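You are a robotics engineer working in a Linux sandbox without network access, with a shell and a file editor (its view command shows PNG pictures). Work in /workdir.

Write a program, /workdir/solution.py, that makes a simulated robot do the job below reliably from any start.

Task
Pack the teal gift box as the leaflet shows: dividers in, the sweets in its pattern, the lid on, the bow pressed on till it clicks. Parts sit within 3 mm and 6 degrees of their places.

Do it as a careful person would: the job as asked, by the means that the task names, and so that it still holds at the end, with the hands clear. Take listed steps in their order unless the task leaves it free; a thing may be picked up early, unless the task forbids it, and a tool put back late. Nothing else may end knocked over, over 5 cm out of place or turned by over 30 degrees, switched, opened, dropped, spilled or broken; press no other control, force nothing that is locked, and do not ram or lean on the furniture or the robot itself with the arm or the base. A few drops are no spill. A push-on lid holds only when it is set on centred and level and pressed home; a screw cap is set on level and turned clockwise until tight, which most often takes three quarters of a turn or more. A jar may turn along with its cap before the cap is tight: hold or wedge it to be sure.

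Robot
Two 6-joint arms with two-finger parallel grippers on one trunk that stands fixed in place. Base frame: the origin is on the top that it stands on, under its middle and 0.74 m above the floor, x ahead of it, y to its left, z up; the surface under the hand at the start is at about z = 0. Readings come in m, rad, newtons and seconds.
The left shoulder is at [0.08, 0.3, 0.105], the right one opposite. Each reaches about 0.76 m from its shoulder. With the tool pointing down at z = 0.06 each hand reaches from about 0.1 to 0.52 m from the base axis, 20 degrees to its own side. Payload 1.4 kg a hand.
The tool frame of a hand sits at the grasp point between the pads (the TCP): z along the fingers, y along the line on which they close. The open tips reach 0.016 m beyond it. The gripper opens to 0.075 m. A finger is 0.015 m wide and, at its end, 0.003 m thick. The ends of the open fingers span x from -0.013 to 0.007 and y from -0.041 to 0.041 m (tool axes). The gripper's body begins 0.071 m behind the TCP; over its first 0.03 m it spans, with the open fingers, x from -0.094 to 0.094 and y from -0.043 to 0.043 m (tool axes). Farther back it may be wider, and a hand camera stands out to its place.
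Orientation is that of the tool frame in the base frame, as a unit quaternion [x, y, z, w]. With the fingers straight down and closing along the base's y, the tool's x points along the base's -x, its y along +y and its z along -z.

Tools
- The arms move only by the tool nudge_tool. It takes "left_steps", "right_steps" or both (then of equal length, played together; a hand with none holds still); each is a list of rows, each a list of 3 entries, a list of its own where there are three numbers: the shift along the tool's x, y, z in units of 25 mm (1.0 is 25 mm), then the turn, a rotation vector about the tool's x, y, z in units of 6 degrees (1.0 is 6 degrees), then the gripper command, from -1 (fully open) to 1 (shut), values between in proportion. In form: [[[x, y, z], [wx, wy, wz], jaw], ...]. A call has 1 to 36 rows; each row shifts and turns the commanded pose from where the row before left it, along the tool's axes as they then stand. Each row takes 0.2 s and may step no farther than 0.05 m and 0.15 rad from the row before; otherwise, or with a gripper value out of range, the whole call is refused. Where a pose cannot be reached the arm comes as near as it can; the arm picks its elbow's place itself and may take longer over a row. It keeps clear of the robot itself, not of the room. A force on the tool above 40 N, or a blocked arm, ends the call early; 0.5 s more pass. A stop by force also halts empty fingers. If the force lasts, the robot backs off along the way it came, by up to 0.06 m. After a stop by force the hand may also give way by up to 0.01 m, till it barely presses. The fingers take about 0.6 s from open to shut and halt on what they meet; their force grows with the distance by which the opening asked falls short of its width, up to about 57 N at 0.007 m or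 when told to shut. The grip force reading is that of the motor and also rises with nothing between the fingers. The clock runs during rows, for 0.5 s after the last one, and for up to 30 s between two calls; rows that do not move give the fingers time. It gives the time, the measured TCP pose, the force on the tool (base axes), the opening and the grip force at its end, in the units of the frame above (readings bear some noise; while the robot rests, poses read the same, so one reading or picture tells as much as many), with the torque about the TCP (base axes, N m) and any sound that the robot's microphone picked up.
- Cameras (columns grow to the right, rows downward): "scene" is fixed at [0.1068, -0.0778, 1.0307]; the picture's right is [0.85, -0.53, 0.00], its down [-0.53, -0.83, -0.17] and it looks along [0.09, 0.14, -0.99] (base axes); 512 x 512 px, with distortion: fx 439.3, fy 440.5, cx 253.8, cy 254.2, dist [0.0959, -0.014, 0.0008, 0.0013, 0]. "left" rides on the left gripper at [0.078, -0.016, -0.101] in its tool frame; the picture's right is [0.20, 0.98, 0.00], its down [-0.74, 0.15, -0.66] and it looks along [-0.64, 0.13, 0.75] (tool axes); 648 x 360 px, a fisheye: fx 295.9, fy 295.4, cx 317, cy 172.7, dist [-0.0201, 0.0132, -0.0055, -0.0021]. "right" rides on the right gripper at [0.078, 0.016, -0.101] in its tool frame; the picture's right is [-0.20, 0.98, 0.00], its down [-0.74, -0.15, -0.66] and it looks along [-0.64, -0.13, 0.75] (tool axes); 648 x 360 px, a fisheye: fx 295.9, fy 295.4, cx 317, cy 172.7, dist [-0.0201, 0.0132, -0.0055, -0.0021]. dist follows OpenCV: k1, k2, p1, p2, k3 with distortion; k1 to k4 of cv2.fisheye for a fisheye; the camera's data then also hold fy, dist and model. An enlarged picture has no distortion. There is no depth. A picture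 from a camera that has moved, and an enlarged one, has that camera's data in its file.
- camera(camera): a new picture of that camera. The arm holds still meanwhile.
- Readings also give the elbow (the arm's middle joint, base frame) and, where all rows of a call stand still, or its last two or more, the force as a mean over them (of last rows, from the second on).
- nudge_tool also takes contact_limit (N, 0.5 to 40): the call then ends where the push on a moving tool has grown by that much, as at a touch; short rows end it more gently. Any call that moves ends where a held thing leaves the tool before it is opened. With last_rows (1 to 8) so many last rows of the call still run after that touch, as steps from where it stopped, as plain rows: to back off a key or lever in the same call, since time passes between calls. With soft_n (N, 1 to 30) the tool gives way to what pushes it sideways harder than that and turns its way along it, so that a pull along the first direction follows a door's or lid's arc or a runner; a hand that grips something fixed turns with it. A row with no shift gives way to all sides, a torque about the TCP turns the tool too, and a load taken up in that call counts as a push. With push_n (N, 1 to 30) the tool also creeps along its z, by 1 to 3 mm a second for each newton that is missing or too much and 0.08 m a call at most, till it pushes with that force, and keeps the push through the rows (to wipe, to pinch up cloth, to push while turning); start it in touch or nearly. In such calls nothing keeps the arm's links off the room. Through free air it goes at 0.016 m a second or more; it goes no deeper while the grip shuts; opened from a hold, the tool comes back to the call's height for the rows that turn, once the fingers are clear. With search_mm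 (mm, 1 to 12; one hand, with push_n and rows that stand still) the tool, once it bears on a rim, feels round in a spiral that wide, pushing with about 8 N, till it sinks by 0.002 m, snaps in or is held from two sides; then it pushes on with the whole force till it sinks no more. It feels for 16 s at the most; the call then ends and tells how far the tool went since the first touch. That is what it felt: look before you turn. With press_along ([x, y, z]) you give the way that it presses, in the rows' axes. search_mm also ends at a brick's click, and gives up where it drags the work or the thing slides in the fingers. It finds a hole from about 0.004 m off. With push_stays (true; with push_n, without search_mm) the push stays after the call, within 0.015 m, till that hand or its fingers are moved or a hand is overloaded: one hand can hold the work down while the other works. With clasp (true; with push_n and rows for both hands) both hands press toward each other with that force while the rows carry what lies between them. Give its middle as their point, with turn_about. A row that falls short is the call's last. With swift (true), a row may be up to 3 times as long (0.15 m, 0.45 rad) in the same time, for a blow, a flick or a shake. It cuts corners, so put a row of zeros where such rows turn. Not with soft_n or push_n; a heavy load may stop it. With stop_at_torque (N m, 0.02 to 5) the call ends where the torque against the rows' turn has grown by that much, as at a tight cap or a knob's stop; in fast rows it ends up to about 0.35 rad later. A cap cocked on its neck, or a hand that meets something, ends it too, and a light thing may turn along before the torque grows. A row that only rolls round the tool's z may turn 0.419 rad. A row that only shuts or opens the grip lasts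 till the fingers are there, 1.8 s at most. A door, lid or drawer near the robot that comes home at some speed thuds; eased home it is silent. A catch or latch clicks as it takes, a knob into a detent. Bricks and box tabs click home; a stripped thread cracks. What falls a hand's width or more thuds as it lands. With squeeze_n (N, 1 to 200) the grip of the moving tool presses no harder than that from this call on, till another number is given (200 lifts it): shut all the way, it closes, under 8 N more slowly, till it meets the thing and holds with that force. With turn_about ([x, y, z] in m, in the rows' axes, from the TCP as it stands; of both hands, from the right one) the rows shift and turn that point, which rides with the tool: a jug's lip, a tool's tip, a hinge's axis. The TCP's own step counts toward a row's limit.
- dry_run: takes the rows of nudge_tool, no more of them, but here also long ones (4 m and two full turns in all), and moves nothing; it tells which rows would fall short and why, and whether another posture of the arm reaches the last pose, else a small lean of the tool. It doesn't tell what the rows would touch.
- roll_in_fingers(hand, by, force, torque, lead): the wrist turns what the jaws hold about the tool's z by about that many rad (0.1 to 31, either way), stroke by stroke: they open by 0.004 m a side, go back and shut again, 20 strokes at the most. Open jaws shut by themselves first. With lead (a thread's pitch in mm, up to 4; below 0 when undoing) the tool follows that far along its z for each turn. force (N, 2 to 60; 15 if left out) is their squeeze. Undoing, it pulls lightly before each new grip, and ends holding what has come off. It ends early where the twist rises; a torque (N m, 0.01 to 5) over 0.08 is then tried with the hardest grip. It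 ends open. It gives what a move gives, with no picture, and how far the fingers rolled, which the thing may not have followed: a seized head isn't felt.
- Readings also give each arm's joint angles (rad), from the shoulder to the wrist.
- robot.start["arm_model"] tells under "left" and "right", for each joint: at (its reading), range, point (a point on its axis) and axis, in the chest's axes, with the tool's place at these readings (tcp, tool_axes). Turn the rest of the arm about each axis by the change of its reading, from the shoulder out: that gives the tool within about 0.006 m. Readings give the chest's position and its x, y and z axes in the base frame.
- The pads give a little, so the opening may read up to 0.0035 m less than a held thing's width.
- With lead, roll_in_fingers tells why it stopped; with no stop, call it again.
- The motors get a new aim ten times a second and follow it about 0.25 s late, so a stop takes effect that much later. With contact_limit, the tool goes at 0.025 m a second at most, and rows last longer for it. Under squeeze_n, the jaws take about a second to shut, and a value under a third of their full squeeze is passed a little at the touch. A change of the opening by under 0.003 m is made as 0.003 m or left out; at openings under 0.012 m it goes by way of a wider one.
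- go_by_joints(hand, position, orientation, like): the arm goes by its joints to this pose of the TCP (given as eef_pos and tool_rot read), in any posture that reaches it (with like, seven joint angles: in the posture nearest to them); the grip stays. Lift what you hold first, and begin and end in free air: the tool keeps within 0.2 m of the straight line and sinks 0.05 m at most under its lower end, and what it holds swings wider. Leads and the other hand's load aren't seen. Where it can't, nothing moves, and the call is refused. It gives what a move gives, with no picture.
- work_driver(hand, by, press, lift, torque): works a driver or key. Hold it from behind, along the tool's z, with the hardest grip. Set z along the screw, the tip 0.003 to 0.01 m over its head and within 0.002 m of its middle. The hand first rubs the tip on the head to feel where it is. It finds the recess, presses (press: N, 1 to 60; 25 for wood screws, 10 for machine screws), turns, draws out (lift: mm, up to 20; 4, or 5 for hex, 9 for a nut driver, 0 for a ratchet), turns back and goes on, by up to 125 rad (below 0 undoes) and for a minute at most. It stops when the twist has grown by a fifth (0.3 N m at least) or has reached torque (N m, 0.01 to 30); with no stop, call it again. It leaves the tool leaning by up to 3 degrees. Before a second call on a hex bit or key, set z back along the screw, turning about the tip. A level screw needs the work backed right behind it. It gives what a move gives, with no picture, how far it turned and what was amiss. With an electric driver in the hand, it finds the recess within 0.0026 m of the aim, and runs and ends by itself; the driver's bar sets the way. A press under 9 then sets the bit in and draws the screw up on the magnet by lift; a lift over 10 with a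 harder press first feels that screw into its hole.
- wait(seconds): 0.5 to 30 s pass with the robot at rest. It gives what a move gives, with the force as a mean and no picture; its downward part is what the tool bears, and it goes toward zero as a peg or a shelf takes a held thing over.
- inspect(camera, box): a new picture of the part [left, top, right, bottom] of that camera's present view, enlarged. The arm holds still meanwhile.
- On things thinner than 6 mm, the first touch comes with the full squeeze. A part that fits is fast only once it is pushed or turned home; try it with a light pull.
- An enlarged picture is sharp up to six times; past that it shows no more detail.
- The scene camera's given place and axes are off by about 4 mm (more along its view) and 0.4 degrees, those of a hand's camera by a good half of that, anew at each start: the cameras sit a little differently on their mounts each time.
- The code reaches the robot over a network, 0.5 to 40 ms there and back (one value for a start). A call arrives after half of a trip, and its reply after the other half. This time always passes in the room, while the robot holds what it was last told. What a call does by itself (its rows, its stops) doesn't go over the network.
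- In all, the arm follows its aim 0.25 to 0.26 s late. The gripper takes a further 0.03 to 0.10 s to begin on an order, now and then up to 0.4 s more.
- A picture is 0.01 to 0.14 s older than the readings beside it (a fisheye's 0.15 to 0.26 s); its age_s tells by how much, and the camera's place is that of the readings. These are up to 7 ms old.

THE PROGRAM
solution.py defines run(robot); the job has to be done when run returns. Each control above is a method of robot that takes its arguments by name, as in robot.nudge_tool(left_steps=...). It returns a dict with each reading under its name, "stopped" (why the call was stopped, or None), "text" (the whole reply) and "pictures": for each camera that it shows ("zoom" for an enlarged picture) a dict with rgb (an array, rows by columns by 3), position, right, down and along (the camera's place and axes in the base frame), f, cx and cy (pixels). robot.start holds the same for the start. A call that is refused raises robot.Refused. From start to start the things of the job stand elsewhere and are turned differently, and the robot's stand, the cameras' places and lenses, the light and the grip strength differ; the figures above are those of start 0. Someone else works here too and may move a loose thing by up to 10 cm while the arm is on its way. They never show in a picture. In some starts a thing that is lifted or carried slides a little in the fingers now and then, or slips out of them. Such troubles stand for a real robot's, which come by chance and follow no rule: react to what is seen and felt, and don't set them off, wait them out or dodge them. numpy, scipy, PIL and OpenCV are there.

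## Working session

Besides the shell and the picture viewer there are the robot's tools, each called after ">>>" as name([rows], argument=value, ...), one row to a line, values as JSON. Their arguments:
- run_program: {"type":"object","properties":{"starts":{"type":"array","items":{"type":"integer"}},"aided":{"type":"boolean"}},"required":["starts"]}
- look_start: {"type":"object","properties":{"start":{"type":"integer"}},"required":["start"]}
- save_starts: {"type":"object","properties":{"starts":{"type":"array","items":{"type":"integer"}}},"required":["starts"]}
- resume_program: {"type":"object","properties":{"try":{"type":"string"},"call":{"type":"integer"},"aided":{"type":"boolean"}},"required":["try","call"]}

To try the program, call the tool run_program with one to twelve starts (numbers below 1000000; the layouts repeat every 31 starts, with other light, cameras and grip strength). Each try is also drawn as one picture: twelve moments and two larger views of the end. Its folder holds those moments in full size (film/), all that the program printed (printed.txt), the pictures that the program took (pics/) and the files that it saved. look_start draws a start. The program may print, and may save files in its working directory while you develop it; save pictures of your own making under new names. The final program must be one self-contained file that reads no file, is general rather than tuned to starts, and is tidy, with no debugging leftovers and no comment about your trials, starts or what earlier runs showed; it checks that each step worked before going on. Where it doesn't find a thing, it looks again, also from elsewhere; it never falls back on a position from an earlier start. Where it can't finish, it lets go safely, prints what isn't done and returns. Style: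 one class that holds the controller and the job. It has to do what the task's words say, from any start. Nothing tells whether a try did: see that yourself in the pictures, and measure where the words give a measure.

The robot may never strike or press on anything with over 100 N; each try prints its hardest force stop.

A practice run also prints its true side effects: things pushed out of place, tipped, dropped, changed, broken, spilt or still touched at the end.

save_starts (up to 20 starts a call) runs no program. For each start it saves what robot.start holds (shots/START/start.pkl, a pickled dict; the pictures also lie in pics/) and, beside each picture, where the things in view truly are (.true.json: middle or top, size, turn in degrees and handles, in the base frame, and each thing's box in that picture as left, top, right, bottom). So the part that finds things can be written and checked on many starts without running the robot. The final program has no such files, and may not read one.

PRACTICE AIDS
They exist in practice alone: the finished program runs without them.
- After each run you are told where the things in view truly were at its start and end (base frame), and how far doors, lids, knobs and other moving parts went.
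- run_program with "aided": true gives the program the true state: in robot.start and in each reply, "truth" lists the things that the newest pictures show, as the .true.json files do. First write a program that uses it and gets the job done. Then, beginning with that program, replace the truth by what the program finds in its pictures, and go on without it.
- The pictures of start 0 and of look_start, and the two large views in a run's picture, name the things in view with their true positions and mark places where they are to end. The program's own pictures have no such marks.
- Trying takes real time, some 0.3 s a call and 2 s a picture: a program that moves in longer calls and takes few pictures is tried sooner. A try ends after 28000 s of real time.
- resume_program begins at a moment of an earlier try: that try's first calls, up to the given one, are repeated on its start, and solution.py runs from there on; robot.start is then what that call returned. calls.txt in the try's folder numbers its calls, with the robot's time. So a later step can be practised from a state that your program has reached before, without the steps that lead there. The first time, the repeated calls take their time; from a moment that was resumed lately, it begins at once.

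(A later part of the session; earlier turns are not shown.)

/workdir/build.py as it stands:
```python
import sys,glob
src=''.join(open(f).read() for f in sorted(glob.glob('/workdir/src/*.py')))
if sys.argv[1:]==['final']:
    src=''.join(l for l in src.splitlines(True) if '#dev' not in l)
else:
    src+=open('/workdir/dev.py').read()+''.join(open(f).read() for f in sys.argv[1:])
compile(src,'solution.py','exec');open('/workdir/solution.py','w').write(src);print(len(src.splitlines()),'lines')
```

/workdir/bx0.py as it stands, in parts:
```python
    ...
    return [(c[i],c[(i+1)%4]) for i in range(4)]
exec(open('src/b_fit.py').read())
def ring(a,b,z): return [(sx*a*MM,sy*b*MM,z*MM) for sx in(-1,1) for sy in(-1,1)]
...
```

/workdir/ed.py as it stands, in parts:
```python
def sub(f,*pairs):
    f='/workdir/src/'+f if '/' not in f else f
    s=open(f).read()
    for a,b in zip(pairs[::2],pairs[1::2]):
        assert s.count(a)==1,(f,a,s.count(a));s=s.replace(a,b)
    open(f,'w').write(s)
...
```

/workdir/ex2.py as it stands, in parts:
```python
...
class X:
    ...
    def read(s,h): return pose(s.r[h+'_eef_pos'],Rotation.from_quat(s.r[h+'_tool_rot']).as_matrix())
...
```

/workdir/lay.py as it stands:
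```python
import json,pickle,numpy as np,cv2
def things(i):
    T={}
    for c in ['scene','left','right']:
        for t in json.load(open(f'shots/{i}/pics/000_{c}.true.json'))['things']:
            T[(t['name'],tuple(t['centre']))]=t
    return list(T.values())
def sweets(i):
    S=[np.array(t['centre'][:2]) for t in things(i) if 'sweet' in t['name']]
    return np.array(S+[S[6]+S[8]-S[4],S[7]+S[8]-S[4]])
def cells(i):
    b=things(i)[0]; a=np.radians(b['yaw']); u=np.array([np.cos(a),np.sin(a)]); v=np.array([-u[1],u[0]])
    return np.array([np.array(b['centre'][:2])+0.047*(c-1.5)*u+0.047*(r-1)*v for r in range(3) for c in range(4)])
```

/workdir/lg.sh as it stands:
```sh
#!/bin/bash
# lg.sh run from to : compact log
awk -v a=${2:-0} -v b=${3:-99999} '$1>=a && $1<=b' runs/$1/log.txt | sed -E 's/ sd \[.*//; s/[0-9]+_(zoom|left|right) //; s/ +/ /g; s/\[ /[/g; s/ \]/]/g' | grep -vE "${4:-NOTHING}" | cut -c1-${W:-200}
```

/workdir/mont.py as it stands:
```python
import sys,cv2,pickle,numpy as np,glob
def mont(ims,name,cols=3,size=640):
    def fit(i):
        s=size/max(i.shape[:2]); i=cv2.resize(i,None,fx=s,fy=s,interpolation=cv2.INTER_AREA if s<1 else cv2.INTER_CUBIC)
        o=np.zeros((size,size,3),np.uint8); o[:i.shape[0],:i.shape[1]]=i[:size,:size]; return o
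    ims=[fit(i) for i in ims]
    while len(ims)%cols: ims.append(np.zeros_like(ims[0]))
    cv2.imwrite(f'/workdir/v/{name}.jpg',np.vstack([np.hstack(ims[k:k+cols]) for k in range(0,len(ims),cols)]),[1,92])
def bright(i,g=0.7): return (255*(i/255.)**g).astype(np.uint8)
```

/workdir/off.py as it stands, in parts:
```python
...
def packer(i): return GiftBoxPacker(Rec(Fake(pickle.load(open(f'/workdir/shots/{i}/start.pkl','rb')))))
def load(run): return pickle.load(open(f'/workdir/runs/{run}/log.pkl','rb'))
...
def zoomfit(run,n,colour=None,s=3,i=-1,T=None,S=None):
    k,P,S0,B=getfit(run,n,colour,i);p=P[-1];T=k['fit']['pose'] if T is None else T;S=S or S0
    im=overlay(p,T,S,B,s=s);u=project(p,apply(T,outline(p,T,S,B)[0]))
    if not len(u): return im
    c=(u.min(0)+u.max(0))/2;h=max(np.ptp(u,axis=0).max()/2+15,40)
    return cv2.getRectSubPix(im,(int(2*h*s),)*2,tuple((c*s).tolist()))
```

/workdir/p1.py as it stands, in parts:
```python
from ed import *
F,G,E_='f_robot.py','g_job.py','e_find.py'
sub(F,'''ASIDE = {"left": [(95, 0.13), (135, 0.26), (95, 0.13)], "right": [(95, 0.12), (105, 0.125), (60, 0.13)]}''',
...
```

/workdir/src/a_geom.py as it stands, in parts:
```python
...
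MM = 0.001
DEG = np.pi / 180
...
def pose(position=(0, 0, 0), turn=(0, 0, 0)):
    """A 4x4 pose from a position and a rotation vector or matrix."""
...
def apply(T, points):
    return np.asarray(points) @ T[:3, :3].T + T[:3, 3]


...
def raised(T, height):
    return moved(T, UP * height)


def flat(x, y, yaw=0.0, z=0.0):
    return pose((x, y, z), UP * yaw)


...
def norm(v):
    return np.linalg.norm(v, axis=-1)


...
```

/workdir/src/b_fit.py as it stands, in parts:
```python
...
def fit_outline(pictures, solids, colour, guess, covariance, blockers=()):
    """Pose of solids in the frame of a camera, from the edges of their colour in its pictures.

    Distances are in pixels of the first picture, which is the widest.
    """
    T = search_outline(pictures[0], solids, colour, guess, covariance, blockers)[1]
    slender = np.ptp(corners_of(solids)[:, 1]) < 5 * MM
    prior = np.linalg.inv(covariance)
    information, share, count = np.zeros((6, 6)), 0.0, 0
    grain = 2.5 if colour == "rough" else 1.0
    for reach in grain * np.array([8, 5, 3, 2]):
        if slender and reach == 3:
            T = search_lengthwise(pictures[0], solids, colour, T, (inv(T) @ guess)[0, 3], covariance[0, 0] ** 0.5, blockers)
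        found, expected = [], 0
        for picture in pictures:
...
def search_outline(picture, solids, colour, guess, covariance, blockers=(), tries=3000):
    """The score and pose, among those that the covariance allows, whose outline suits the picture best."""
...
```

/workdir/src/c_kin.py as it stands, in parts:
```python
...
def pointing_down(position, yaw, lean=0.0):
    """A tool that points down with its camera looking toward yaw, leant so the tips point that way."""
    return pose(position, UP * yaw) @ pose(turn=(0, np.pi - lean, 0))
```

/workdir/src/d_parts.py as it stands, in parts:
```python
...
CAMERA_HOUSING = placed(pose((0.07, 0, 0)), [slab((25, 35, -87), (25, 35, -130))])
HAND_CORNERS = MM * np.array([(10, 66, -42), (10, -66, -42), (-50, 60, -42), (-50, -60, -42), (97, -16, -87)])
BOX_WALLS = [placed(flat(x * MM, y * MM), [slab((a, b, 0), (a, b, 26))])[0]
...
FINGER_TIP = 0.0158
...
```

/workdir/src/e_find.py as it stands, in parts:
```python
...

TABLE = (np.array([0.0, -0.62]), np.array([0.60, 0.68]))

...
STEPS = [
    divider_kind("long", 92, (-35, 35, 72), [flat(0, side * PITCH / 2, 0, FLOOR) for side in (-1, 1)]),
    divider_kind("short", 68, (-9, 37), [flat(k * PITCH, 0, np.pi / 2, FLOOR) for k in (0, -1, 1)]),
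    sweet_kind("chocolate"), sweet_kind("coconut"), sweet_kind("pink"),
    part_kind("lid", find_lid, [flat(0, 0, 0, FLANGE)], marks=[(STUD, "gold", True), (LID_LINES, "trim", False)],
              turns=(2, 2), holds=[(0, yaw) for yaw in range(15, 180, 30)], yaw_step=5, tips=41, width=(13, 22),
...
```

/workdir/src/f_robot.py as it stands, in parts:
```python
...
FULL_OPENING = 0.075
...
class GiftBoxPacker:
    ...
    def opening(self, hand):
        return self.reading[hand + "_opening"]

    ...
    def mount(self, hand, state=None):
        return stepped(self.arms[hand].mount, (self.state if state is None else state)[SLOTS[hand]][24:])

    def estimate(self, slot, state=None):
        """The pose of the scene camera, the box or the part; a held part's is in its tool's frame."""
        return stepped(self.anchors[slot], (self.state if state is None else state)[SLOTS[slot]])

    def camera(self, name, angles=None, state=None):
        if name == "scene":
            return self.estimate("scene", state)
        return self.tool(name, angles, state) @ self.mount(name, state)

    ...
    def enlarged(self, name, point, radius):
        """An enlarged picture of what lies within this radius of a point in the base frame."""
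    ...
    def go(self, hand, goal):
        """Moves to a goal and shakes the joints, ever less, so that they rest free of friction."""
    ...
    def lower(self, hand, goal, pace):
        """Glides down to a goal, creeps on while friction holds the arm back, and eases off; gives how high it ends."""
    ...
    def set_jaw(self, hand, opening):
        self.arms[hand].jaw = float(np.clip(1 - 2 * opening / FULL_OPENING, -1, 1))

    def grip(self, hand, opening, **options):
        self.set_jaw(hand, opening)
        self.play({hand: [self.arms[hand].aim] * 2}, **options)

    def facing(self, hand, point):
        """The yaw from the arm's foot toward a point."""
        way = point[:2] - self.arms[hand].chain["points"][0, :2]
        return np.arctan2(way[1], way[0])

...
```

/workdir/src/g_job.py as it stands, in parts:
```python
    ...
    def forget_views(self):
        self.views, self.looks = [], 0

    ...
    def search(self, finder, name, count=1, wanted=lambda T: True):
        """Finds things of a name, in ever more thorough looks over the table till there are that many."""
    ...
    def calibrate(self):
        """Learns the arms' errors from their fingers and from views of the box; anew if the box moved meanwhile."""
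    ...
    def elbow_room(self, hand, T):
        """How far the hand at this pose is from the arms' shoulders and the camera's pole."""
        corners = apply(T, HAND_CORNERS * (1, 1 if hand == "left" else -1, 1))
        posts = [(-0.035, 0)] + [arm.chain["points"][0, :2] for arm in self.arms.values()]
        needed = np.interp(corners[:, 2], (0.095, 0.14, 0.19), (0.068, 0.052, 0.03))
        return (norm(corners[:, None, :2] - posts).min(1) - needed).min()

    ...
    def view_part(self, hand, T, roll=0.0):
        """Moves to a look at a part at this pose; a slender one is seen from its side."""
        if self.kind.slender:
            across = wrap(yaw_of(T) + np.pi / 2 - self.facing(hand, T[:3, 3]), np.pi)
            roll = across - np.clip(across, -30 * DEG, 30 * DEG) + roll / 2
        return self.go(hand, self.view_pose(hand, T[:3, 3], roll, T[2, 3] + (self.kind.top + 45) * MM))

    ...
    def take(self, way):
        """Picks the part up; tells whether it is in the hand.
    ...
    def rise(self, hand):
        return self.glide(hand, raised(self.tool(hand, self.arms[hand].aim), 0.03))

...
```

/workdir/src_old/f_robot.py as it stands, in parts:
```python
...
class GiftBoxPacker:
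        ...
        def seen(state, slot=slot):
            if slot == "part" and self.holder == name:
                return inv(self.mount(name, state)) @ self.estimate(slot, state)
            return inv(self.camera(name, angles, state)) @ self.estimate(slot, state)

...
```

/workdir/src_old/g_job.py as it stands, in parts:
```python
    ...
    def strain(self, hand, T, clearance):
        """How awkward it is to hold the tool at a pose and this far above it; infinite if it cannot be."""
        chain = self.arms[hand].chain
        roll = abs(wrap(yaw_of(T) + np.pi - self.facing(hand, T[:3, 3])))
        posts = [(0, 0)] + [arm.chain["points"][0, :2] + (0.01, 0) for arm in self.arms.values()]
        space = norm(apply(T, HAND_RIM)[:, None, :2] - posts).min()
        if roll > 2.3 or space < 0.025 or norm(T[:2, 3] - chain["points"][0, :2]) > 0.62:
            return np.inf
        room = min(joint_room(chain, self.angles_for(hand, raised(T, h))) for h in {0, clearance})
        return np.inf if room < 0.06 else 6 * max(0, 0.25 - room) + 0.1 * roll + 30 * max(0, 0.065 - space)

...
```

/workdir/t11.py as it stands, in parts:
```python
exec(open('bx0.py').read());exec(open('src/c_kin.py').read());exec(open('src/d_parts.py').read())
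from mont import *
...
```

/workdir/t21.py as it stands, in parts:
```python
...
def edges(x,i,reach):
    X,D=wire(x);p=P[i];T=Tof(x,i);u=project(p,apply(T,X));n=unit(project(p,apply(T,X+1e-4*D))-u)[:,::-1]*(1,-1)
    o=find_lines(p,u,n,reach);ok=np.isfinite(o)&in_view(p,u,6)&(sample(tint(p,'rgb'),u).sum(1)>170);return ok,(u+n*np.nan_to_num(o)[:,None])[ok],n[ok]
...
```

>>> run_program(starts=[96])

```text
start 96: the program ran to its end; ended at 6 s after 127 calls; force stops 0; side effects: none; picture: runs/025_start96/film.png
truly, at the start (base frame, m): teal gift box middle [0.18, -0.086, 0.013], turned 17.0 degrees; long divider middle [0.23, 0.205, 0.017], turned -53.0 degrees; long divider middle [0.258, 0.226, 0.017], turned -53.0 degrees; short divider middle [0.286, 0.247, 0.017], turned -53.0 degrees; short divider middle [0.314, 0.268, 0.017], turned -53.0 degrees; short divider middle [0.342, 0.289, 0.017], turned -53.0 degrees; chocolate sweet middle [0.354, -0.25, 0.019], turned -88.0 degrees; chocolate sweet middle [0.356, -0.31, 0.019], turned -51.0 degrees; chocolate sweet middle [0.359, -0.37, 0.019], turned -14.0 degrees; chocolate sweet middle [0.361, -0.429, 0.019], turned 23.0 degrees; coconut sweet middle [0.414, -0.247, 0.019], turned -51.0 degrees; coconut sweet middle [0.416, -0.307, 0.019], turned -14.0 degrees; coconut sweet middle [0.419, -0.367, 0.019], turned 23.0 degrees; coconut sweet middle [0.421, -0.427, 0.019], turned 60.0 degrees; pink sweet middle [0.474, -0.245, 0.019], turned -14.0 degrees; pink sweet middle [0.476, -0.305, 0.019], turned 23.0 degrees
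truly, at the end (base frame, m): teal gift box middle [0.18, -0.086, 0.013], turned 17.0 degrees; long divider middle [0.23, 0.205, 0.017], turned -53.0 degrees; long divider middle [0.258, 0.226, 0.017], turned -53.0 degrees; short divider middle [0.286, 0.247, 0.017], turned -53.0 degrees; short divider middle [0.314, 0.268, 0.017], turned -53.0 degrees; short divider middle [0.342, 0.289, 0.017], turned -53.0 degrees; chocolate sweet middle [0.354, -0.25, 0.019], turned -88.0 degrees; chocolate sweet middle [0.356, -0.31, 0.019], turned -51.0 degrees; chocolate sweet middle [0.359, -0.37, 0.019], turned -14.0 degrees; chocolate sweet middle [0.361, -0.429, 0.019], turned 23.0 degrees; coconut sweet middle [0.414, -0.247, 0.019], turned -51.0 degrees; coconut sweet middle [0.416, -0.307, 0.019], turned -14.0 degrees; coconut sweet middle [0.419, -0.367, 0.019], turned 23.0 degrees; coconut sweet middle [0.421, -0.427, 0.019], turned 60.0 degrees; pink sweet middle [0.474, -0.245, 0.019], turned -14.0 degrees; pink sweet middle [0.476, -0.305, 0.019], turned 23.0 degrees
real 67 s cpu 1
```

```bash
cd /workdir && cat > t44.py <<'E'
exec(open('off.py').read())
import re
res=pickle.load(open('runs/025_start96/map.pkl','rb'));rs=np.arange(0.22,0.04,-0.005)[:33];D=[];p=packer(3)
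tab={}
for b,z,yaw,t in res:
    m=re.search(r'\(row (\d+): ([^;]*);',t);s='  .  '
    if m:
        k=int(m[1])-3;r=rs[k]+.0025 if k>=0 else .3
        s='%4d%s'%(r*1e3,'b' if 'body' in m[2] else 'j')
        if 'body' in m[2] and k>=0: D.append(((b,z,yaw,r),pointing_down((r*np.cos(b*DEG),r*np.sin(b*DEG),z),yaw*DEG)))
    tab.setdefault((b,z),[]).append(s)
for k,v in tab.items(): print(k,' '.join(v))
pickle.dump(D,open('D.pkl','wb'))
print([(k[:3],int(p.elbow_room('left',T)*1e3)) for k,T in D])
E
python t44.py
```

```text
(-25, 0.036)  142b  112b   97b   92b   72b  107b   62b
(-25, 0.05)  127b  107b   92b   92b   72b  102b   62b
(-25, 0.07)  117b   97b   82b   72b   .     92b   .  
(0, 0.036)  117b  142b  107b   97b   92b   82b   97b
(0, 0.05)  107b  127b  102b   92b   87b   77b   92b
(0, 0.07)   97b  117b   87b   77b   67b   72b   87b
(20, 0.036)  127b  122b  137b  102b   97b   82b  102b
(20, 0.05)  112b  107b  122b   97b   92b   82b   97b
(20, 0.07)   97b  102b  112b   82b   77b   .     87b
(35, 0.036)  142b  112b  137b  112b   97b   92b   87b
(35, 0.05)  132b  102b  132b  107b   92b   87b   87b
(35, 0.07)  117b   97b  117b   92b   82b   72b   87b
(50, 0.036)  222b  132b  122b  137b  300b   97b   82b
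(50, 0.05)  112b  122b  107b  127b   97b   92b   82b
(50, 0.07)  112b  107b  107b  112b   82b   77b   .  
(65, 0.036)  300b  300b  300b  300b  300b  217b  300b
(65, 0.05)  300b  300b  300b  300b  300b  217b  300b
(65, 0.07)  300b  300b  300b  300b  300b  217b  300b
[((-25, 0.036, -175), 41), ((-25, 0.036, -150), -1), ((-25, 0.036, -120), 3), ((-25, 0.036, -90), -7), ((-25, 0.036, -60), 0), ((-25, 0.036, -30), -16), ((-25, 0.036, 0), -15), ((-25, 0.05, -175), 27), ((-25, 0.05, -150), -6), ((-25, 0.05, -120), -1), ((-25, 0.05, -90), -7), ((-25, 0.05, -60), 0), ((-25, 0.05, -30), -16), ((-25, 0.05, 0), -10), ((-25, 0.07, -175), 24), ((-25, 0.07, -150), -9), ((-25, 0.07, -120), -3), ((-25, 0.07, -90), -21), ((-25, 0.07, -30), -17), ((0, 0.036, -175), 44), ((0, 0.036, -150), 39), ((0, 0.036, -120), -1), ((0, 0.036, -90), 0), ((0, 0.036, -60), 1), ((0, 0.036, -30), -15), ((0, 0.036, 0), -19), ((0, 0.05, -175), 35), ((0, 0.05, -150), 25), ((0, 0.05, -120), -6), ((0, 0.05, -90), -5), ((0, 0.05, -60), -2), ((0, 0.05, -30), -12), ((0, 0.05, 0), -18), ((0, 0.07, -175), 33), ((0, 0.07, -150), 21), ((0, 0.07, -120), -14), ((0, 0.07, -90), -14), ((0, 0.07, -60), -14), ((0, 0.07, -30), -6), ((0, 0.07, 0), -14), ((20, 0.036, -175), 44), ((20, 0.036, -150), 35), ((20, 0.036, -120), 25), ((20, 0.036, -90), 4), ((20, 0.036, -60), -2), ((20, 0.036, -30), 6), ((20, 0.036, 0), -18), ((20, 0.05, -175), 31), ((20, 0.05, -150), 21), ((20, 0.05, -120), 10), ((20, 0.05, -90), 0), ((20, 0.05, -60), -7), ((20, 0.05, -30), 6), ((20, 0.05, 0), -18), ((20, 0.07, -175), 25), ((20, 0.07, -150), 22), ((20, 0.07, -120), 6), ((20, 0.07, -90), -5), ((20, 0.07, -60), -16), ((20, 0.07, 0), -19), ((35, 0.036, -175), 40), ((35, 0.036, -150), 38), ((35, 0.036, -120), 28), ((35, 0.036, -90), 0), ((35, 0.036, -60),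 -6), ((35, 0.036, -30), 1), ((35, 0.036, 0), -22), ((35, 0.05, -175), 31), ((35, 0.05, -150), 29), ((35, 0.05, -120), 23), ((35, 0.05, -90), -3), ((35, 0.05, -60), -11), ((35, 0.05, -30), -2), ((35, 0.05, 0), -17), ((35, 0.07, -175), 24), ((35, 0.07, -150), 30), ((35, 0.07, -120), 14), ((35, 0.07, -90), -11), ((35, 0.07, -60), -15), ((35, 0.07, -30), -8), ((35, 0.07, 0), -8), ((50, 0.036, -175), 11), ((50, 0.036, -150), 41), ((50, 0.036, -120), 20), ((50, 0.036, -90), 16), ((50, 0.036, -30), -7), ((50, 0.036, 0), -10), ((50, 0.05, -175), -1), ((50, 0.05, -150), 33), ((50, 0.05, -120), 6), ((50, 0.05, -90), 6), ((50, 0.05, -60), -6), ((50, 0.05, -30), -11), ((50, 0.05, 0), -5), ((50, 0.07, -175), 4), ((50, 0.07, -150), 29), ((50, 0.07, -120), 12), ((50, 0.07, -90), -2), ((50, 0.07, -60), -15), ((50, 0.07, -30), -18), ((65, 0.036, -30), 1), ((65, 0.05, -30), 1), ((65, 0.07, -30), 7)]
```

```bash
cd /workdir && cat > t45.py <<'E'
exec(open('off.py').read())
D=pickle.load(open('D.pkl','rb'));D=[d for d in D if d[0][0]<60]
def room(T,C,c,extra):
    q=apply(T,C);return ((norm(q[:,:2]-c)-np.interp(q[:,2],(0.095,0.14,0.19),(0.068,0.052,0.03)))-extra).min()*1e3
for name,C in (('old',HAND_CORNERS),('mid',np.r_[HAND_CORNERS,[(-.05,0,-.042)]])):
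  for c in ((0,0),(-.005,0),(.005,0)):
    e=np.array([room(T,C,np.array(c),0) for k,T in D]);print(name,c,np.percentile(e,[0,10,50,90,100]).round())
C=np.r_[HAND_CORNERS,[(-.05,0,-.042)]]
tab={}
for k,T in D: tab.setdefault(k[:2],[]).append('%4d:%3d'%(k[2],room(T,C,np.zeros(2),0)))
for k,v in tab.items(): print(k,' '.join(v))
E
python t45.py; cat t14.py
```

```text
old (0, 0) [-51. -41. -25.   8.  77.]
old (-0.005, 0) [-47. -39. -22.  11.  80.]
old (0.005, 0) [-56. -44. -29.   3.  74.]
mid (0, 0) [-51. -41. -25.   0.  77.]
mid (-0.005, 0) [-47. -39. -22.   5.  80.]
mid (0.005, 0) [-56. -44. -29.  -3.  74.]
(-25, 0.036) -175:  6 -150:-32 -120:-31  -90:-33  -60:-12  -30:-45    0: -6
(-25, 0.05) -175: -7 -150:-37 -120:-36  -90:-33  -60:-12  -30:-44    0: -6
(-25, 0.07) -175:-10 -150:-41 -120:-38  -90:-41  -30:-35
(0, 0.036) -175:  0 -150:  6 -120:-34  -90:-34  -60:-29  -30:-22    0:-42
(0, 0.05) -175:-10 -150: -7 -120:-39  -90:-39  -60:-32  -30:-15    0:-36
(0, 0.07) -175:-14 -150:-10 -120:-44  -90:-46  -60:-37  -30: -4    0:-25
(20, 0.036) -175:  9 -150:  5 -120: -5  -90:-28  -60:-37  -30:-24    0:-38
(20, 0.05) -175: -2 -150: -9 -120:-20  -90:-32  -60:-42  -30:-24    0:-34
(20, 0.07) -175:-11 -150: -7 -120:-23  -90:-33  -60:-51    0:-24
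(35, 0.036) -175:  6 -150: -5 -120:  6  -90:-32  -60:-31  -30:-33    0:-15
(35, 0.05) -175: -2 -150:-15 -120:  2  -90:-37  -60:-36  -30:-37    0:-10
(35, 0.07) -175:-10 -150:-14 -120: -4  -90:-45  -60:-38  -30:-41    0: -1
(50, 0.036) -175: 76 -150:  7 -120:  5  -90: -5  -30:-37    0:-24
(50, 0.05) -175:-32 -150:  0 -120: -9  -90:-15  -60:-32  -30:-42    0:-24
(50, 0.07) -175:-26 -150: -5 -120: -3  -90:-23  -60:-33  -30:-51
exec(open('off.py').read());exec(open('lay.py').read())
import time
for i in map(int,sys.argv[1:]) if sys.argv[1:] else range(31):
    p=packer(i);T=things(i);b=T[0];p.assume('box',flat(*b['centre'][:2],b['yaw']*DEG),spread(1,1));S=sweets(i);line='';t0=time.time()
    for kind in STEPS[:5]:
        p.kind=kind
        if kind.shape is SWEET: k=['chocolate','coconut','pink'].index(kind.name);src=[flat(*xy,0,.004) for xy in S[4*k:4*k+4]]
        else: src=[flat(*t['centre'][:2],t['yaw']*DEG,.008) for t in T if kind.name+' div' in t['name']]
        places=list(kind.places)
        while places:
            w=p.choose(src,places)
            if w is None: line+=' XXXX%s>%s'%([(s[:2,3]*1e3).astype(int).tolist() for s in src],[(apply(p.estimate('box'),s[:3,3])[:2]*1e3).astype(int).tolist() for s in places]);break
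            lean=np.degrees(np.arccos(-w.grasp[2,2]));x=(w.grasp@(0,0,FINGER_TIP,1))[0]*1e3
            line+=' %s%.1f%s'%(w.hand[0],w.cost,('/%d'%round(lean) if lean>1 else '')+('@%d'%round(x) if x>1 else ''))
            places.pop(w.index);src=[s for s in src if norm(s[:2,3]-w.source[:2,3])>.005]
        line+=' |'
    print(i,line,'%.0fs'%(time.time()-t0),flush=True)
```

```bash
cd /workdir && cat > t45.py <<'E'
exec(open('t24.py').read().split('def rim')[0])
D1=[(k,T,P[0,:2]) for k,T,P,A in D]
D2=[(k,T,np.zeros(2)) for k,T in pickle.load(open('D.pkl','rb')) if k[0]<45]
def room(T,C,c,extra):
    q=apply(T,C);return ((norm(q[:,:2]-c)-np.interp(q[:,2],(0.095,0.14,0.19),(0.068,0.052,0.03)))+extra).min()*1e3
def corners(x): return MM*np.array([(x[0],x[1],-42),(x[0],-x[1],-42),(x[2],x[3],x[5]),(x[2],-x[3],x[5]),(97,-16,-87)])
def f(x): C=corners(x);return np.r_[[room(T,C,c,0) for k,T,c in D1],[room(T,C,c,x[4]*MM) for k,T,c in D2]]
x0=np.array([10,66,-90,50,28,-60.])
r=optimize.least_squares(lambda x:np.r_[f(x),0.1*(x-x0)],x0,loss='soft_l1',f_scale=3,diff_step=1e-2)
e=f(r.x);print(r.x.round(1),np.percentile(e[:len(D1)],[0,10,50,90,100]).round(),np.percentile(e[len(D1):],[0,10,50,90,100]).round())
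e=f([10,66,-50,60,0,-42]);print(np.percentile(e[:len(D1)],[0,10,50,90,100]).round())
C=corners(r.x);tab={}
for k,T,c in D2: tab.setdefault(k[:2],[]).append('%4d:%3d'%(k[2],room(T,C,c,r.x[4]*MM)))
for k,v in tab.items(): print(k,' '.join(v))
E
python t45.py
```

```text
219
[  8.9  59.6 -78.6  60.4  28.4 -31.6] [-16.  -4.   1.   9.  24.] [-23. -14.  -1.  18.  26.]
[-17.  -9.  -1.   8.  25.]
(-25, 0.036) -175:  6 -150: -4 -120:  1  -90:  0  -60: 14  -30:-17    0: 18
(-25, 0.05) -175: -7 -150: -7 -120: -2  -90:  0  -60: 14  -30:-15    0: 18
(-25, 0.07) -175:-14 -150: -7 -120: -5  -90:-10  -30: -6
(0, 0.036) -175: 23 -150:  6 -120:  1  -90:  0  -60:  3  -30:  6    0:-13
(0, 0.05) -175: 18 -150: -7 -120:  0  -90: -5  -60: -1  -30: 12    0: -8
(0, 0.07) -175: 17 -150:-14 -120:  0  -90:-13  -60: -8  -30: 23    0:  2
(20, 0.036) -175: 12 -150: 17 -120:  0  -90: 16  -60: -2  -30:  4    0:-10
(20, 0.05) -175:  3 -150: 10 -120:-15  -90: 13  -60: -7  -30:  4    0: -6
(20, 0.07) -175:  1 -150: 10 -120:-23  -90:  7  -60:-16    0:  4
(35, 0.036) -175:  6 -150: 21 -120:  6  -90: -4  -60:  1  -30:  0    0: 12
(35, 0.05) -175: -3 -150: 17 -120:  2  -90: -7  -60: -2  -30: -5    0: 17
(35, 0.07) -175:-14 -150: 17 -120: -7  -90: -7  -60: -5  -30:-10    0: 26
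```

```bash
cd /workdir && python build.py >/dev/null; W=150 bash lg.sh 024_start74 436 465 'flavour|teal' | head -30; python - <<'E'
exec(open('/workdir/off.py').read())
run='024_start74';calls,notes,_=load(run)
ns=[n for n,t,k in notes if t=='fit' and k['colour']=='rough' and 436<n<470]
print(ns)
mont([zoomfit(run,n,'rough',s=2) for n in ns[:6]],'a',3,420)
E
```

```text
436 t778 fit rough share 0.95 n 104 d [-7.8 -0.9 -4.3] [-0.1 -0. -0.1]
438 t783 fit rough share 0.88 n 89 d [0.1 0.8 -0.3] [-0. -0.3 -0.1]
438 t783 settle miss=[0.2 -0. 0.5 -0.1 -0.3 -0.1] error=0.278
439 t785 creep miss=[-0.4 -0. 1.3]
440 t785 down miss=[-0.6 0.6 1.2] part=[321.8 -149. 3.9] [0. -0. 30.] F=[-0.9, -1.8, -0.4]
441 t788 grip opening=26.2 F=6.5 held=[-0.2 0. -1.2] [0. 0.1 0.]
447 t799 fit rough share 0.52 n 24 d [2.9 -0.2 7.1] [0. 0. 0.]
451 t803 fit rough share 0.43 n 20 d [0.8 0.1 -0.4] [-0. 0. 0.]
455 t809 fit rough share 0.53 n 24 d [0.6 0.1 -0.2] [0. 0.1 0.]
459 t813 fit rough share 0.55 n 26 d [-0.5 0. -0.1] [0. 0. -0.]
459 t813 settle miss=[0.8 0.6 -1.3 -0.3 -0. -0.] error=1.251
463 t816 fit rough share 0.57 n 27 d [-0.1 -0. 0.] [0. 0. -0.]
463 t816 settle miss=[-0.5 0. -2.5 -0. 0.1 0.1] error=0.991
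463 t816 held held=[1.3 -0.1 24.6] [0. -152.8 0.1] opening=26.2
464 t819 creep miss=[-0.8 -4.2 -7.1]
465 t820 down miss=[-0.9 -4.3 -7.1] F=[-1.1, -6.0, -1.2]
[438, 447, 451, 455, 459, 463]
```

View /workdir/v/a.jpg

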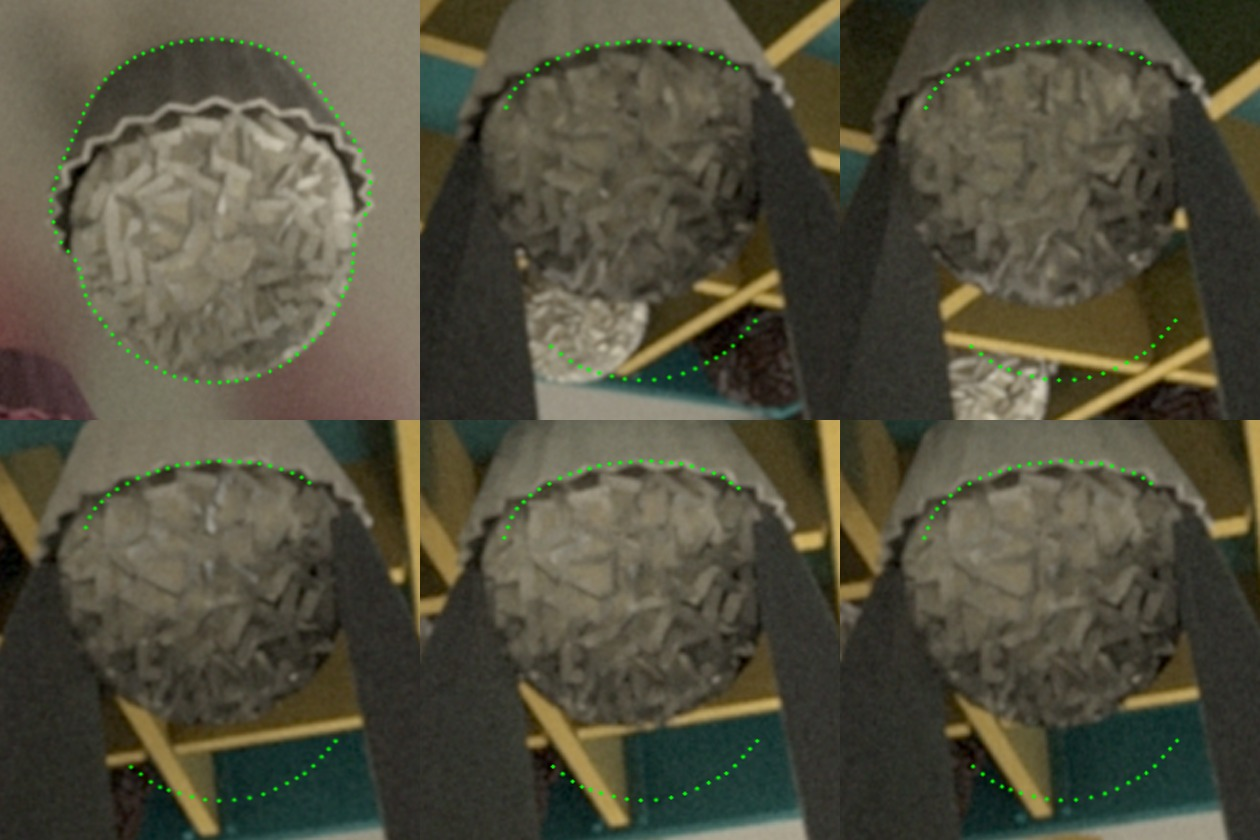

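```bash
cd /workdir && rm -rf src_024 && cp -r src src_024 && cat ed.py && python - <<'E'
from ed import *
sub('b_fit.py','''    """Pose of solids in the frame of a camera, from the edges of their colour in its pictures.

    Distances are in pixels of the first picture, which is the widest.
    """
    T = search_outline(pictures[0], solids, colour, guess, covariance, blockers)[1]
    slender''','''    """Pose of solids in the frame of a camera, from the edges of their colour in its pictures."""
    start = search_outline(pictures[0], solids, colour, guess, covariance, blockers)[1]
    fit = refine_outline(pictures, solids, colour, guess, covariance, blockers, start)
    if fit.share < 0.8:
        other = refine_outline(pictures, solids, colour, guess, covariance, blockers, guess)
        return other if other.share > fit.share + 0.05 else fit
    return fit


def refine_outline(pictures, solids, colour, guess, covariance, blockers, T):
    """Draws the pose T to the nearest edges. Distances are in pixels of the first picture, the widest."""
    slender''')
sub('g_job.py','posts = [(-0.035, 0)] +','posts = [(0, 0)] +')
sub('d_parts.py','(-50, -60, -42), (97','(-50, 0, -42), (-50, -60, -42), (97')
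sub('e_find.py','np.array([0.60, 0.68])','np.array([0.66, 0.68])')
E
python build.py; time python t14.py | cut -c1-230 | awk '{m=0;for(i=2;i<=NF;i++){if($i~/^[lr][0-9]/){v=substr($i,2)+0;if(v>m)m=v}}; print $1":"m, ($0~/XXXX/?$0:"")}' | tr '\n' ' '
```

```text
def sub(f,*pairs):
    f='/workdir/src/'+f if '/' not in f else f
    s=open(f).read()
    for a,b in zip(pairs[::2],pairs[1::2]):
        assert s.count(a)==1,(f,a,s.count(a));s=s.replace(a,b)
    open(f,'w').write(s)
def between(f,a,b,new):
    f='/workdir/src/'+f;s=open(f).read();i=s.index(a);j=s.index(b,i+1) if b else len(s);open(f,'w').write(s[:i]+new+s[j:])
1683 lines
0:1.8  1:1.2  2:0.5  3:0.8  4:0.7  5:0.4  6:0.8  7:0.6  8:0.8  9:0.5  10:1.7  11:0.5  12:1.4  13:0.4  14:0.4  15:0.8  16:0.5  17:1.7  18:1.5  19:0.5  20:0.8  21:2.1  22:0.7  23:0.6  24:2.2  25:0.5  26:1  27:0.9  28:0.7  29:0.5  30:1  
real	8m1.705s
user	8m1.389s
sys	0m0.097s
```

```bash
cd /workdir && grep -l "held thing left" runs/*/log.txt; for r in 020_start41 023_start66 024_start98 024_start76; do echo == $r; n=$(grep -m1 "held thing left" runs/$r/log.txt | cut -d' ' -f1); W=200 bash lg.sh $r $((n-4)) $((n+1)) 'fit|flavour|creep|settle'; done
```

```text
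runs/020_start41/log.txt
runs/023_start66/log.txt
runs/024_start76/log.txt
runs/024_start98/log.txt
== 020_start41
612 t1072 stopped why=stopped in row 16 (right hand): the held thing left the tool; the commanded pose is now the measured one text=['stopped in row 16 (right hand): the held thing left the tool; the 
== 023_start66
301 t616 down miss=[0.7 -0.5 0.2] part=[201.7 -176. 3.9] [-0. -0. 15.] F=[1.5, 0.3, -0.7]
302 t618 grip opening=26.3 F=6.2 held=[-0.3 0. 0.5] [0. -0.1 0.]
303 t620 stopped why=stopped in row 6 (right hand): the held thing left the tool; the commanded pose is now the measured one text=['stopped in row 6 (right hand): the held thing left the tool; the com
== 024_start98
421 t724 down miss=[0.5 -0.3 0.4] part=[385.2 -316.2 4.] [0. -0. -0.] F=[-2.9, 0.1, -1.5]
422 t727 grip opening=27.4 F=1.5 held=[0.2 0. -0.3] [0. 0.2 0.]
423 t730 stopped why=stopped in row 8 (right hand): the held thing left the tool; the commanded pose is now the measured one text=['stopped in row 8 (right hand): the held thing left the tool; the com
== 024_start76
557 t927 down miss=[-0. -0.1 -1.3] part=[463.8 270.7 -0.1] [-0. 0. -84.1] F=[4.4, 0.5, 0.6]
558 t928 grip opening=16.6 F=59.0 held=[0.2 -0. 1.2] [0. 0.3 -0.]
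560 t933 stopped why=stopped in row 10 (left hand): the held thing left the tool; the commanded pose is now the measured one text=['stopped in row 10 (left hand): the held thing left the tool; the com
560 t933 failed fetched=('left', 0)
```

```bash
cd /workdir && python - <<'E'
exec(open('/workdir/off.py').read())
for run,n0 in (('020_start41',612),('023_start66',303),('024_start98',423),('024_start76',560)):
    calls,notes,_=load(run);seen=[]
    for n in range(n0,min(n0+400,len(calls))):
        for t in calls[n][2].get('truth',[]):
            if t.get('tilt',0)>5:
                s=(t['name'],t['centre'],t['yaw'],t['tilt'])
                if not seen or norm(np.subtract(s[1],seen[-1][1]))>.004: seen.append(s);print(run,n,t)
E
W=170 bash lg.sh 024_start98 423 480 'teal|creep' | head -30
```

```text
024_start98 423 {'name': 'coconut sweet', 'centre': [0.358, -0.382, 0.019], 'size': [0.033, 0.033, 0.029], 'yaw': -147.0, 'tilt': 109, 'foot_top_z': [-0.003, 0.041]}
024_start98 600 {'name': 'coconut sweet', 'centre': [0.359, -0.378, 0.018], 'size': [0.033, 0.033, 0.029], 'yaw': -124.0, 'tilt': 109, 'foot_top_z': [-0.006, 0.042]}
423 t730 stopped why=stopped in row 8 (right hand): the held thing left the tool; the commanded pose is now the measured one text=['stopped in row 8 (right hand): the hel
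425 t734 failed fetched=None
425 t734 search name=coconut looks=0 found=[]
433 t738 search name=coconut looks=1 found=[[406.0, -378.0], [358.0, -394.0], [421.0, -437.0]]
433 t738 plan kind=coconut hand=right cost=0.036 grasp=[-0. 0. 31.8] [0. 180. 0.] source=[406.5 -377.5 4.] [0. 0. -15.] index=0
435 t746 fit rough share 0.83 n 90 d [-0.9 -2.7 -0.3] [0.2 -0.2 -0.]
435 t746 flavour ok=True rgb=[117.4 106.4 82.7 101.]
437 t750 fit rough share 0.93 n 89 d [-0.8 0.2 0.7] [0. -0. -0.]
437 t750 flavour ok=True rgb=[120.4 109.2 84.1 113.]
437 t750 settle miss=[-1.9 0.2 1.1 0. 0.2 0.1] error=2.136
439 t753 fit rough share 0.94 n 90 d [-0.2 0.1 0.2] [-0.1 -0.2 0.]
439 t753 flavour ok=True rgb=[128.2 116.8 91. 118.]
439 t753 settle miss=[0.1 0.2 -0.4 -0.2 -0.3 -0.] error=0.311
443 t757 down miss=[0.1 0.7 0.2] part=[404.4 -379.4 4.] [0. -0. -15.] F=[4.4, -0.5, -1.0]
444 t760 grip opening=26.8 F=7.3 held=[0.2 0. -0.] [0. 0.1 0.]
450 t771 fit rough share 0.66 n 38 d [0.3 -0.2 0.6] [-0. -0.1 0.]
454 t775 fit rough share 0.81 n 47 d [0.1 -0.1 0.] [-0. -0.1 -0.]
454 t775 settle miss=[-0.6 -1.5 0.6 -0.3 0.2 -0.1] error=1.76
458 t778 fit rough share 0.76 n 44 d [0.1 -0.1 -0.3] [-0. -0.1 0.]
458 t778 settle miss=[0.1 -0. 0.4 -0.1 0.1 0.] error=0.202
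458 t778 held held=[-0.3 -0.2 31.3] [0. 179.9 0.1] opening=26.8
463 t785 down miss=[0. 0.4 -1.] F=[-0.2, -0.1, -0.3]
469 t791 fit rough share 0.88 n 86 d [-0. 0. 1.1] [-0. 0.2 -0.]
469 t791 flavour ok=True rgb=[165.8 151. 117.3 137.]
469 t791 check miss=[-0.2 -0.3 0.5] tilt=0.045 est [-70.7 -0.3 5.5] true [-70.6 0.6 20.]
469 t791 search name=coconut looks=1 found=[[358.0, -394.0], [421.0, -437.0]]
469 t791 plan kind=coconut hand=right cost=0.194 grasp=[-0. 0. 31.8] [0. 180. 0.] source=[420.6 -437.3 4.] [0. 0. -15.] index=0
472 t801 fit rough share 0.85 n 93 d [-3.4 4.7 -0.1] [-0.2 0.1 -0.]
472 t801 flavour ok=True rgb=[115.6 105.9 80.9 105.]
474 t804 fit rough share 0.93 n 88 d [-1. -0.8 1.2] [0. -0.2 -0.]
```

```bash
cd /workdir && W=150 bash lg.sh 024_start98 500 560 'teal|creep|flavour' | head -24; tail -3 runs/023_start66/log.txt | cut -c1-150;  W=150 bash lg.sh 023_start66 303 330 'teal|creep|flavour' | head; python - <<'E'
exec(open('/workdir/off.py').read())
run='024_start98';calls,notes,_=load(run)
ns=[n for n,t,k in notes if t=='fit' and k['colour']=='rough' and 505<n<700 and norm(k['fit']['pose'][:3,3])>.15]
print(ns)
mont([zoomfit(run,n,'rough',s=2) for n in ns[:16:2]],'a',4,330)
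E
```

```text
503 t841 fit rough share 0.92 n 88 d [0.1 -0.7 0.9] [0.1 -0.1 -0.]
503 t841 check miss=[2.2 0.5 0.4] tilt=0.033 est [72.7 0.5 5.4] true [72.6 0.4 20.]
503 t841 search name=coconut looks=1 found=[[358.0, -394.0]]
503 t841 plan kind=coconut hand=right cost=0.045 grasp=[-0. 0. 31.8] [0. 180. 0.] source=[357.8 -393.8 4.] [0. 0. -15.] index=0
505 t849 fit rough share 0.53 n 60 d [-11.8 -0.4 4.7] [0.2 -0.3 -0.]
507 t852 fit rough share 0.68 n 65 d [-0.6 0.1 1.4] [0. 0.2 0.]
507 t852 settle miss=[-0.8 1.1 0.2 0.1 0.4 0.1] error=1.381
509 t855 down miss=[1. -0.6 -0.6] part=[347. -391.4 4.6] [0. 0. -15.] F=[-2.0, -0.4, 0.4]
510 t857 grip opening=29.3 F=6.9 held=[-1.1 0. 0.6] [0. 0.2 0.]
514 t863 fit rough share 0.66 n 63 d [-1.3 0.9 0.2] [0.1 0. 0.]
514 t863 settle miss=[-1. 1.4 0.9 0.1 0. -0.] error=1.899
516 t866 fit rough share 0.66 n 63 d [0.1 0.3 0.5] [0.2 0.2 0.]
516 t866 settle miss=[0.7 -0.5 0.1 0.1 0.1 -0.1] error=0.826
519 t870 down miss=[0.1 -0.1 -0.5] part=[346.5 -390.4 4.6] [0.1 -0. -14.9] F=[-2.3, 0.3, -1.2]
520 t872 grip opening=27.7 F=3.0 held=[0.1 0. 2.1] [0. -0.2 0.]
521 t874 stopped why=stopped in row 4 (right hand): the held thing left the tool; the commanded pose is now the measured one text=['stopped in row 4 (
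523 t877 failed fetched=None
523 t877 search name=coconut looks=0 found=[]
531 t881 search name=coconut looks=1 found=[[358.0, -391.0]]
531 t881 plan kind=coconut hand=right cost=2.063 grasp=[-0. 0. 31.8] [0. 180. 0.] source=[358.3 -391.4 4.] [0. 0. -30.] index=0
533 t889 fit rough share 0.60 n 67 d [-9.6 -4.9 -1.1] [-0.1 0.2 -0.1]
535 t893 fit rough share 0.59 n 56 d [-0.5 0.8 0.1] [-0. -0.2 0.]
535 t893 settle miss=[1.1 0.5 0.8 -0.2 -0.2 -0.] error=1.344
537 t895 down miss=[-1.6 1. -0.4] part=[348.3 -390. 3.8] [-0. -0. -30.] F=[2.3, -1.8, 1.3]
931 t1750 fit trim 931_zoom share 0.50 n 418 d [-0.6 -0.4 -0.1] [-0.2 -0.  -0.1] sd [1.7 1.7 1.4]
932 t1750 fit red 932_zoom share 0.67 n 145 d [-0.9 -0.8  1.6] [-0.8  0.4 -0.1] sd [4. 4. 4.]
932 t1750 check miss=[-0.5 -0.1  0.9] tilt=0.746
303 t620 stopped why=stopped in row 6 (right hand): the held thing left the tool; the commanded pose is now the measured one text=['stopped in row 6 (
305 t623 failed fetched=None
305 t623 search name=chocolate looks=0 found=[]
313 t631 search name=chocolate looks=1 found=[[200.0, -175.0]]
313 t631 plan kind=chocolate hand=left cost=3.534 grasp=[-5.1 0. 28.9] [0. 161. 0.] source=[200.5 -175. 4.] [0. 0. -60.] index=0
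317 t652 fit rough share 0.90 n 98 d [1.2 -0. 0.7] [0.1 -0.3 0.1]
319 t657 fit rough share 1.00 n 102 d [-0.2 0.4 0.1] [-0. -0.3 -0.]
319 t657 settle miss=[0.1 -2.1 -0.6 -0.4 -0.1 -0.] error=2.256
321 t660 fit rough share 1.00 n 101 d [0.1 0.7 -0.2] [0. -0.4 -0.]
321 t660 settle miss=[-0.3 1.1 -0.1 -0.1 -0. -0.1] error=1.136
[507, 514, 516, 533, 535, 542, 558, 560, 562, 579, 581, 589, 596, 612, 614, 616, 624, 632, 648, 650, 657, 664, 681, 683, 685]
```

View /workdir/v/a.jpg

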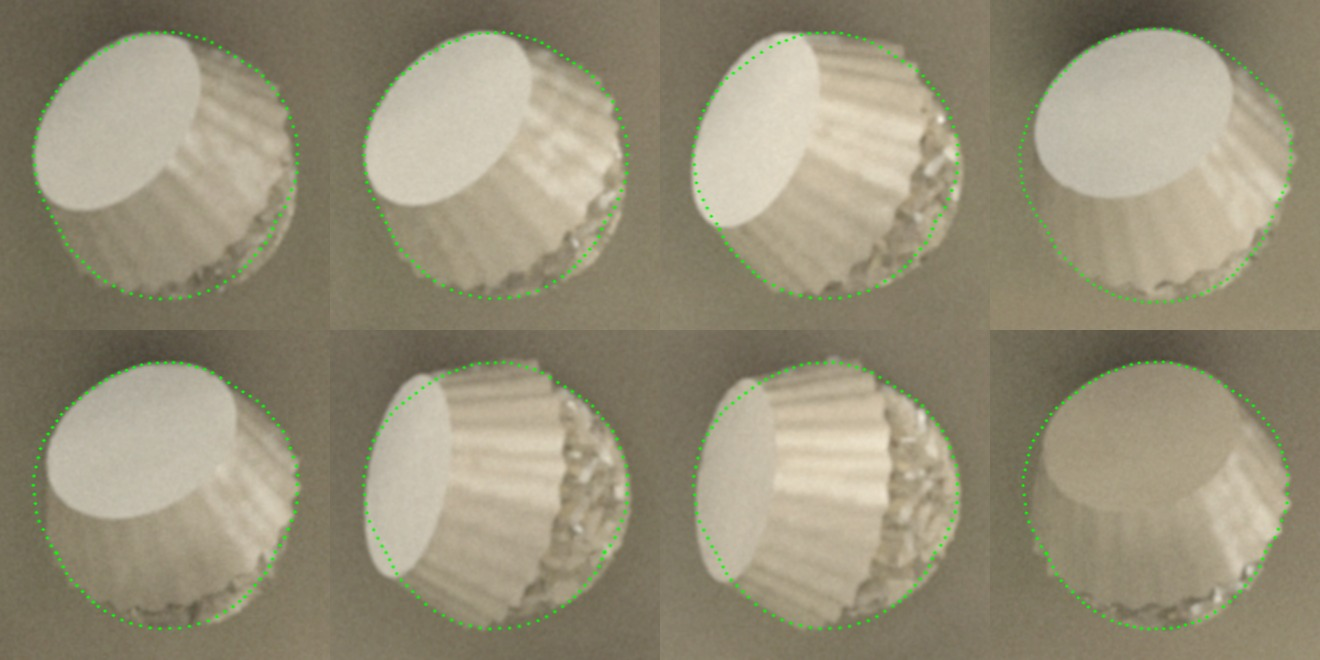

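```bash
cd /workdir && cat > e12.py <<'E'

def experiment(p):
    p.calibrate()
    rnd=np.random.default_rng(3)
    for kind,(l0,l1,h) in zip(STEPS[2:5]*2,[(-25,35,3),(-25,35,3),(-25,35,3),(-25,35,50),(-25,35,45),(-25,35,40)]):
        p.kind=kind;p.forget_views()
        found=p.search(kind.finder,kind.name,1)
        hand='right' if found[0][1,3]<0 else 'left'
        found=sorted([T for T in found if all(norm(T[:2,3]-q)>.03 for q in getattr(p,'done',[]))],key=lambda T:-abs(T[1,3]))
        T=found[0];f=p.facing(hand,T[:3,3])
        grasp=pointing_down((0,0,kind.tips*MM),0,l0*DEG)@pose((0,0,-FINGER_TIP))
        way=SimpleNamespace(hand=hand,grasp=grasp,source=flat(*T[:2,3],f,T[2,3]))
        if not p.spot(way): print('no spot');continue
        way.source=p.estimate('part')
        if not p.take(way): print('no take');continue
        spot=np.array([0.33+0.07*(len(getattr(p,'done',[]))%2),np.sign(T[1,3])*(0.12+0.09*(len(getattr(p,'done',[]))//2))]) if False else T[:2,3]
        G=pointing_down(np.r_[spot,0.021+h*MM],f+rnd.uniform(-.6,.6),l1*DEG)@pose((0,0,-FINGER_TIP))
        p.go(hand,raised(G,.03));p.lower(hand,G,.006);p.holder=None;p.grip(hand,.05,squeeze_n=200);p.rise(hand)
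        tr=p.robot.camera(camera='scene');p.set_jaw(hand,FULL_OPENING)
        L=[t for t in tr['truth'] if kind.name in t['name'] and t['tilt']>20 and all(norm(t['centre'][:2]-q)>.01 for q in getattr(p,'done',[]))]
        c=np.array(L[0]['centre']) if L else np.r_[spot,.019]
        p.done=getattr(p,'done',[])+[c[:2]]
        p.note('tipped',kind=kind.name,truth=L)
        for roll in (0,-70,70):
            if p.view_part(hand,flat(*c[:2],0,0.004),roll*DEG):
                q=p.enlarged(hand,c,0.07)
                p.note('view',kind=kind.name,id=q['id'],camera=q['camera'],centre=c,hand=hand,mount=p.mount(hand),opening=p.opening(hand))
E
python build.py e12.py
```

```text
1710 lines
```

>>> run_program(starts=[63], aided=true)

```text
start 63: the program ran to its end; ended at 330 s after 194 calls; force stops 0; side effects: none; picture: runs/026_start63/film.png
truly, at the start (base frame, m): teal gift box middle [0.172, 0.081, 0.013], turned -95.0 degrees; long divider middle [0.325, 0.253, 0.017], turned -78.0 degrees; long divider middle [0.36, 0.26, 0.017], turned -78.0 degrees; short divider middle [0.394, 0.267, 0.017], turned -78.0 degrees; short divider middle [0.428, 0.275, 0.017], turned -78.0 degrees; short divider middle [0.462, 0.282, 0.017], turned -78.0 degrees; chocolate sweet middle [0.188, -0.205, 0.019], turned -82.0 degrees; chocolate sweet middle [0.197, -0.265, 0.019], turned -45.0 degrees; chocolate sweet middle [0.205, -0.324, 0.019], turned -8.0 degrees; chocolate sweet middle [0.214, -0.384, 0.019], turned 29.0 degrees; coconut sweet middle [0.248, -0.197, 0.019], turned -45.0 degrees; coconut sweet middle [0.256, -0.256, 0.019], turned -8.0 degrees; coconut sweet middle [0.265, -0.316, 0.019], turned 29.0 degrees; coconut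 sweet middle [0.273, -0.375, 0.019], turned 66.0 degrees; pink sweet middle [0.307, -0.188, 0.019], turned -8.0 degrees; pink sweet middle [0.315, -0.248, 0.019], turned 29.0 degrees
truly, at the end (base frame, m): teal gift box middle [0.172, 0.081, 0.013], turned -95.0 degrees; long divider middle [0.325, 0.253, 0.017], turned -78.0 degrees; long divider middle [0.36, 0.26, 0.017], turned -78.0 degrees; short divider middle [0.394, 0.267, 0.017], turned -78.0 degrees; short divider middle [0.428, 0.275, 0.017], turned -78.0 degrees; short divider middle [0.462, 0.282, 0.017], turned -78.0 degrees; chocolate sweet middle [0.188, -0.205, 0.019], turned -82.0 degrees; chocolate sweet middle [0.131, -0.259, 0.015], turned -35.0 degrees; chocolate sweet middle [0.194, -0.316, 0.019], turned 158.0 degrees; chocolate sweet middle [0.214, -0.384, 0.019], turned 29.0 degrees; coconut sweet middle [0.248, -0.197, 0.019], turned -45.0 degrees; coconut sweet middle [0.256, -0.256, 0.019], turned -8.0 degrees; coconut sweet middle [0.255, -0.319, 0.019], turned 11.0 degrees; coconut sweet middle [0.253, -0.369, 0.019], turned 52.0 degrees; pink sweet middle [0.307, -0.189, 0.019], turned -8.0 degrees; pink sweet middle [0.315, -0.248, 0.019], turned 29.0 degrees
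no take
no spot
no take
no spot
real 457 s cpu 14
```

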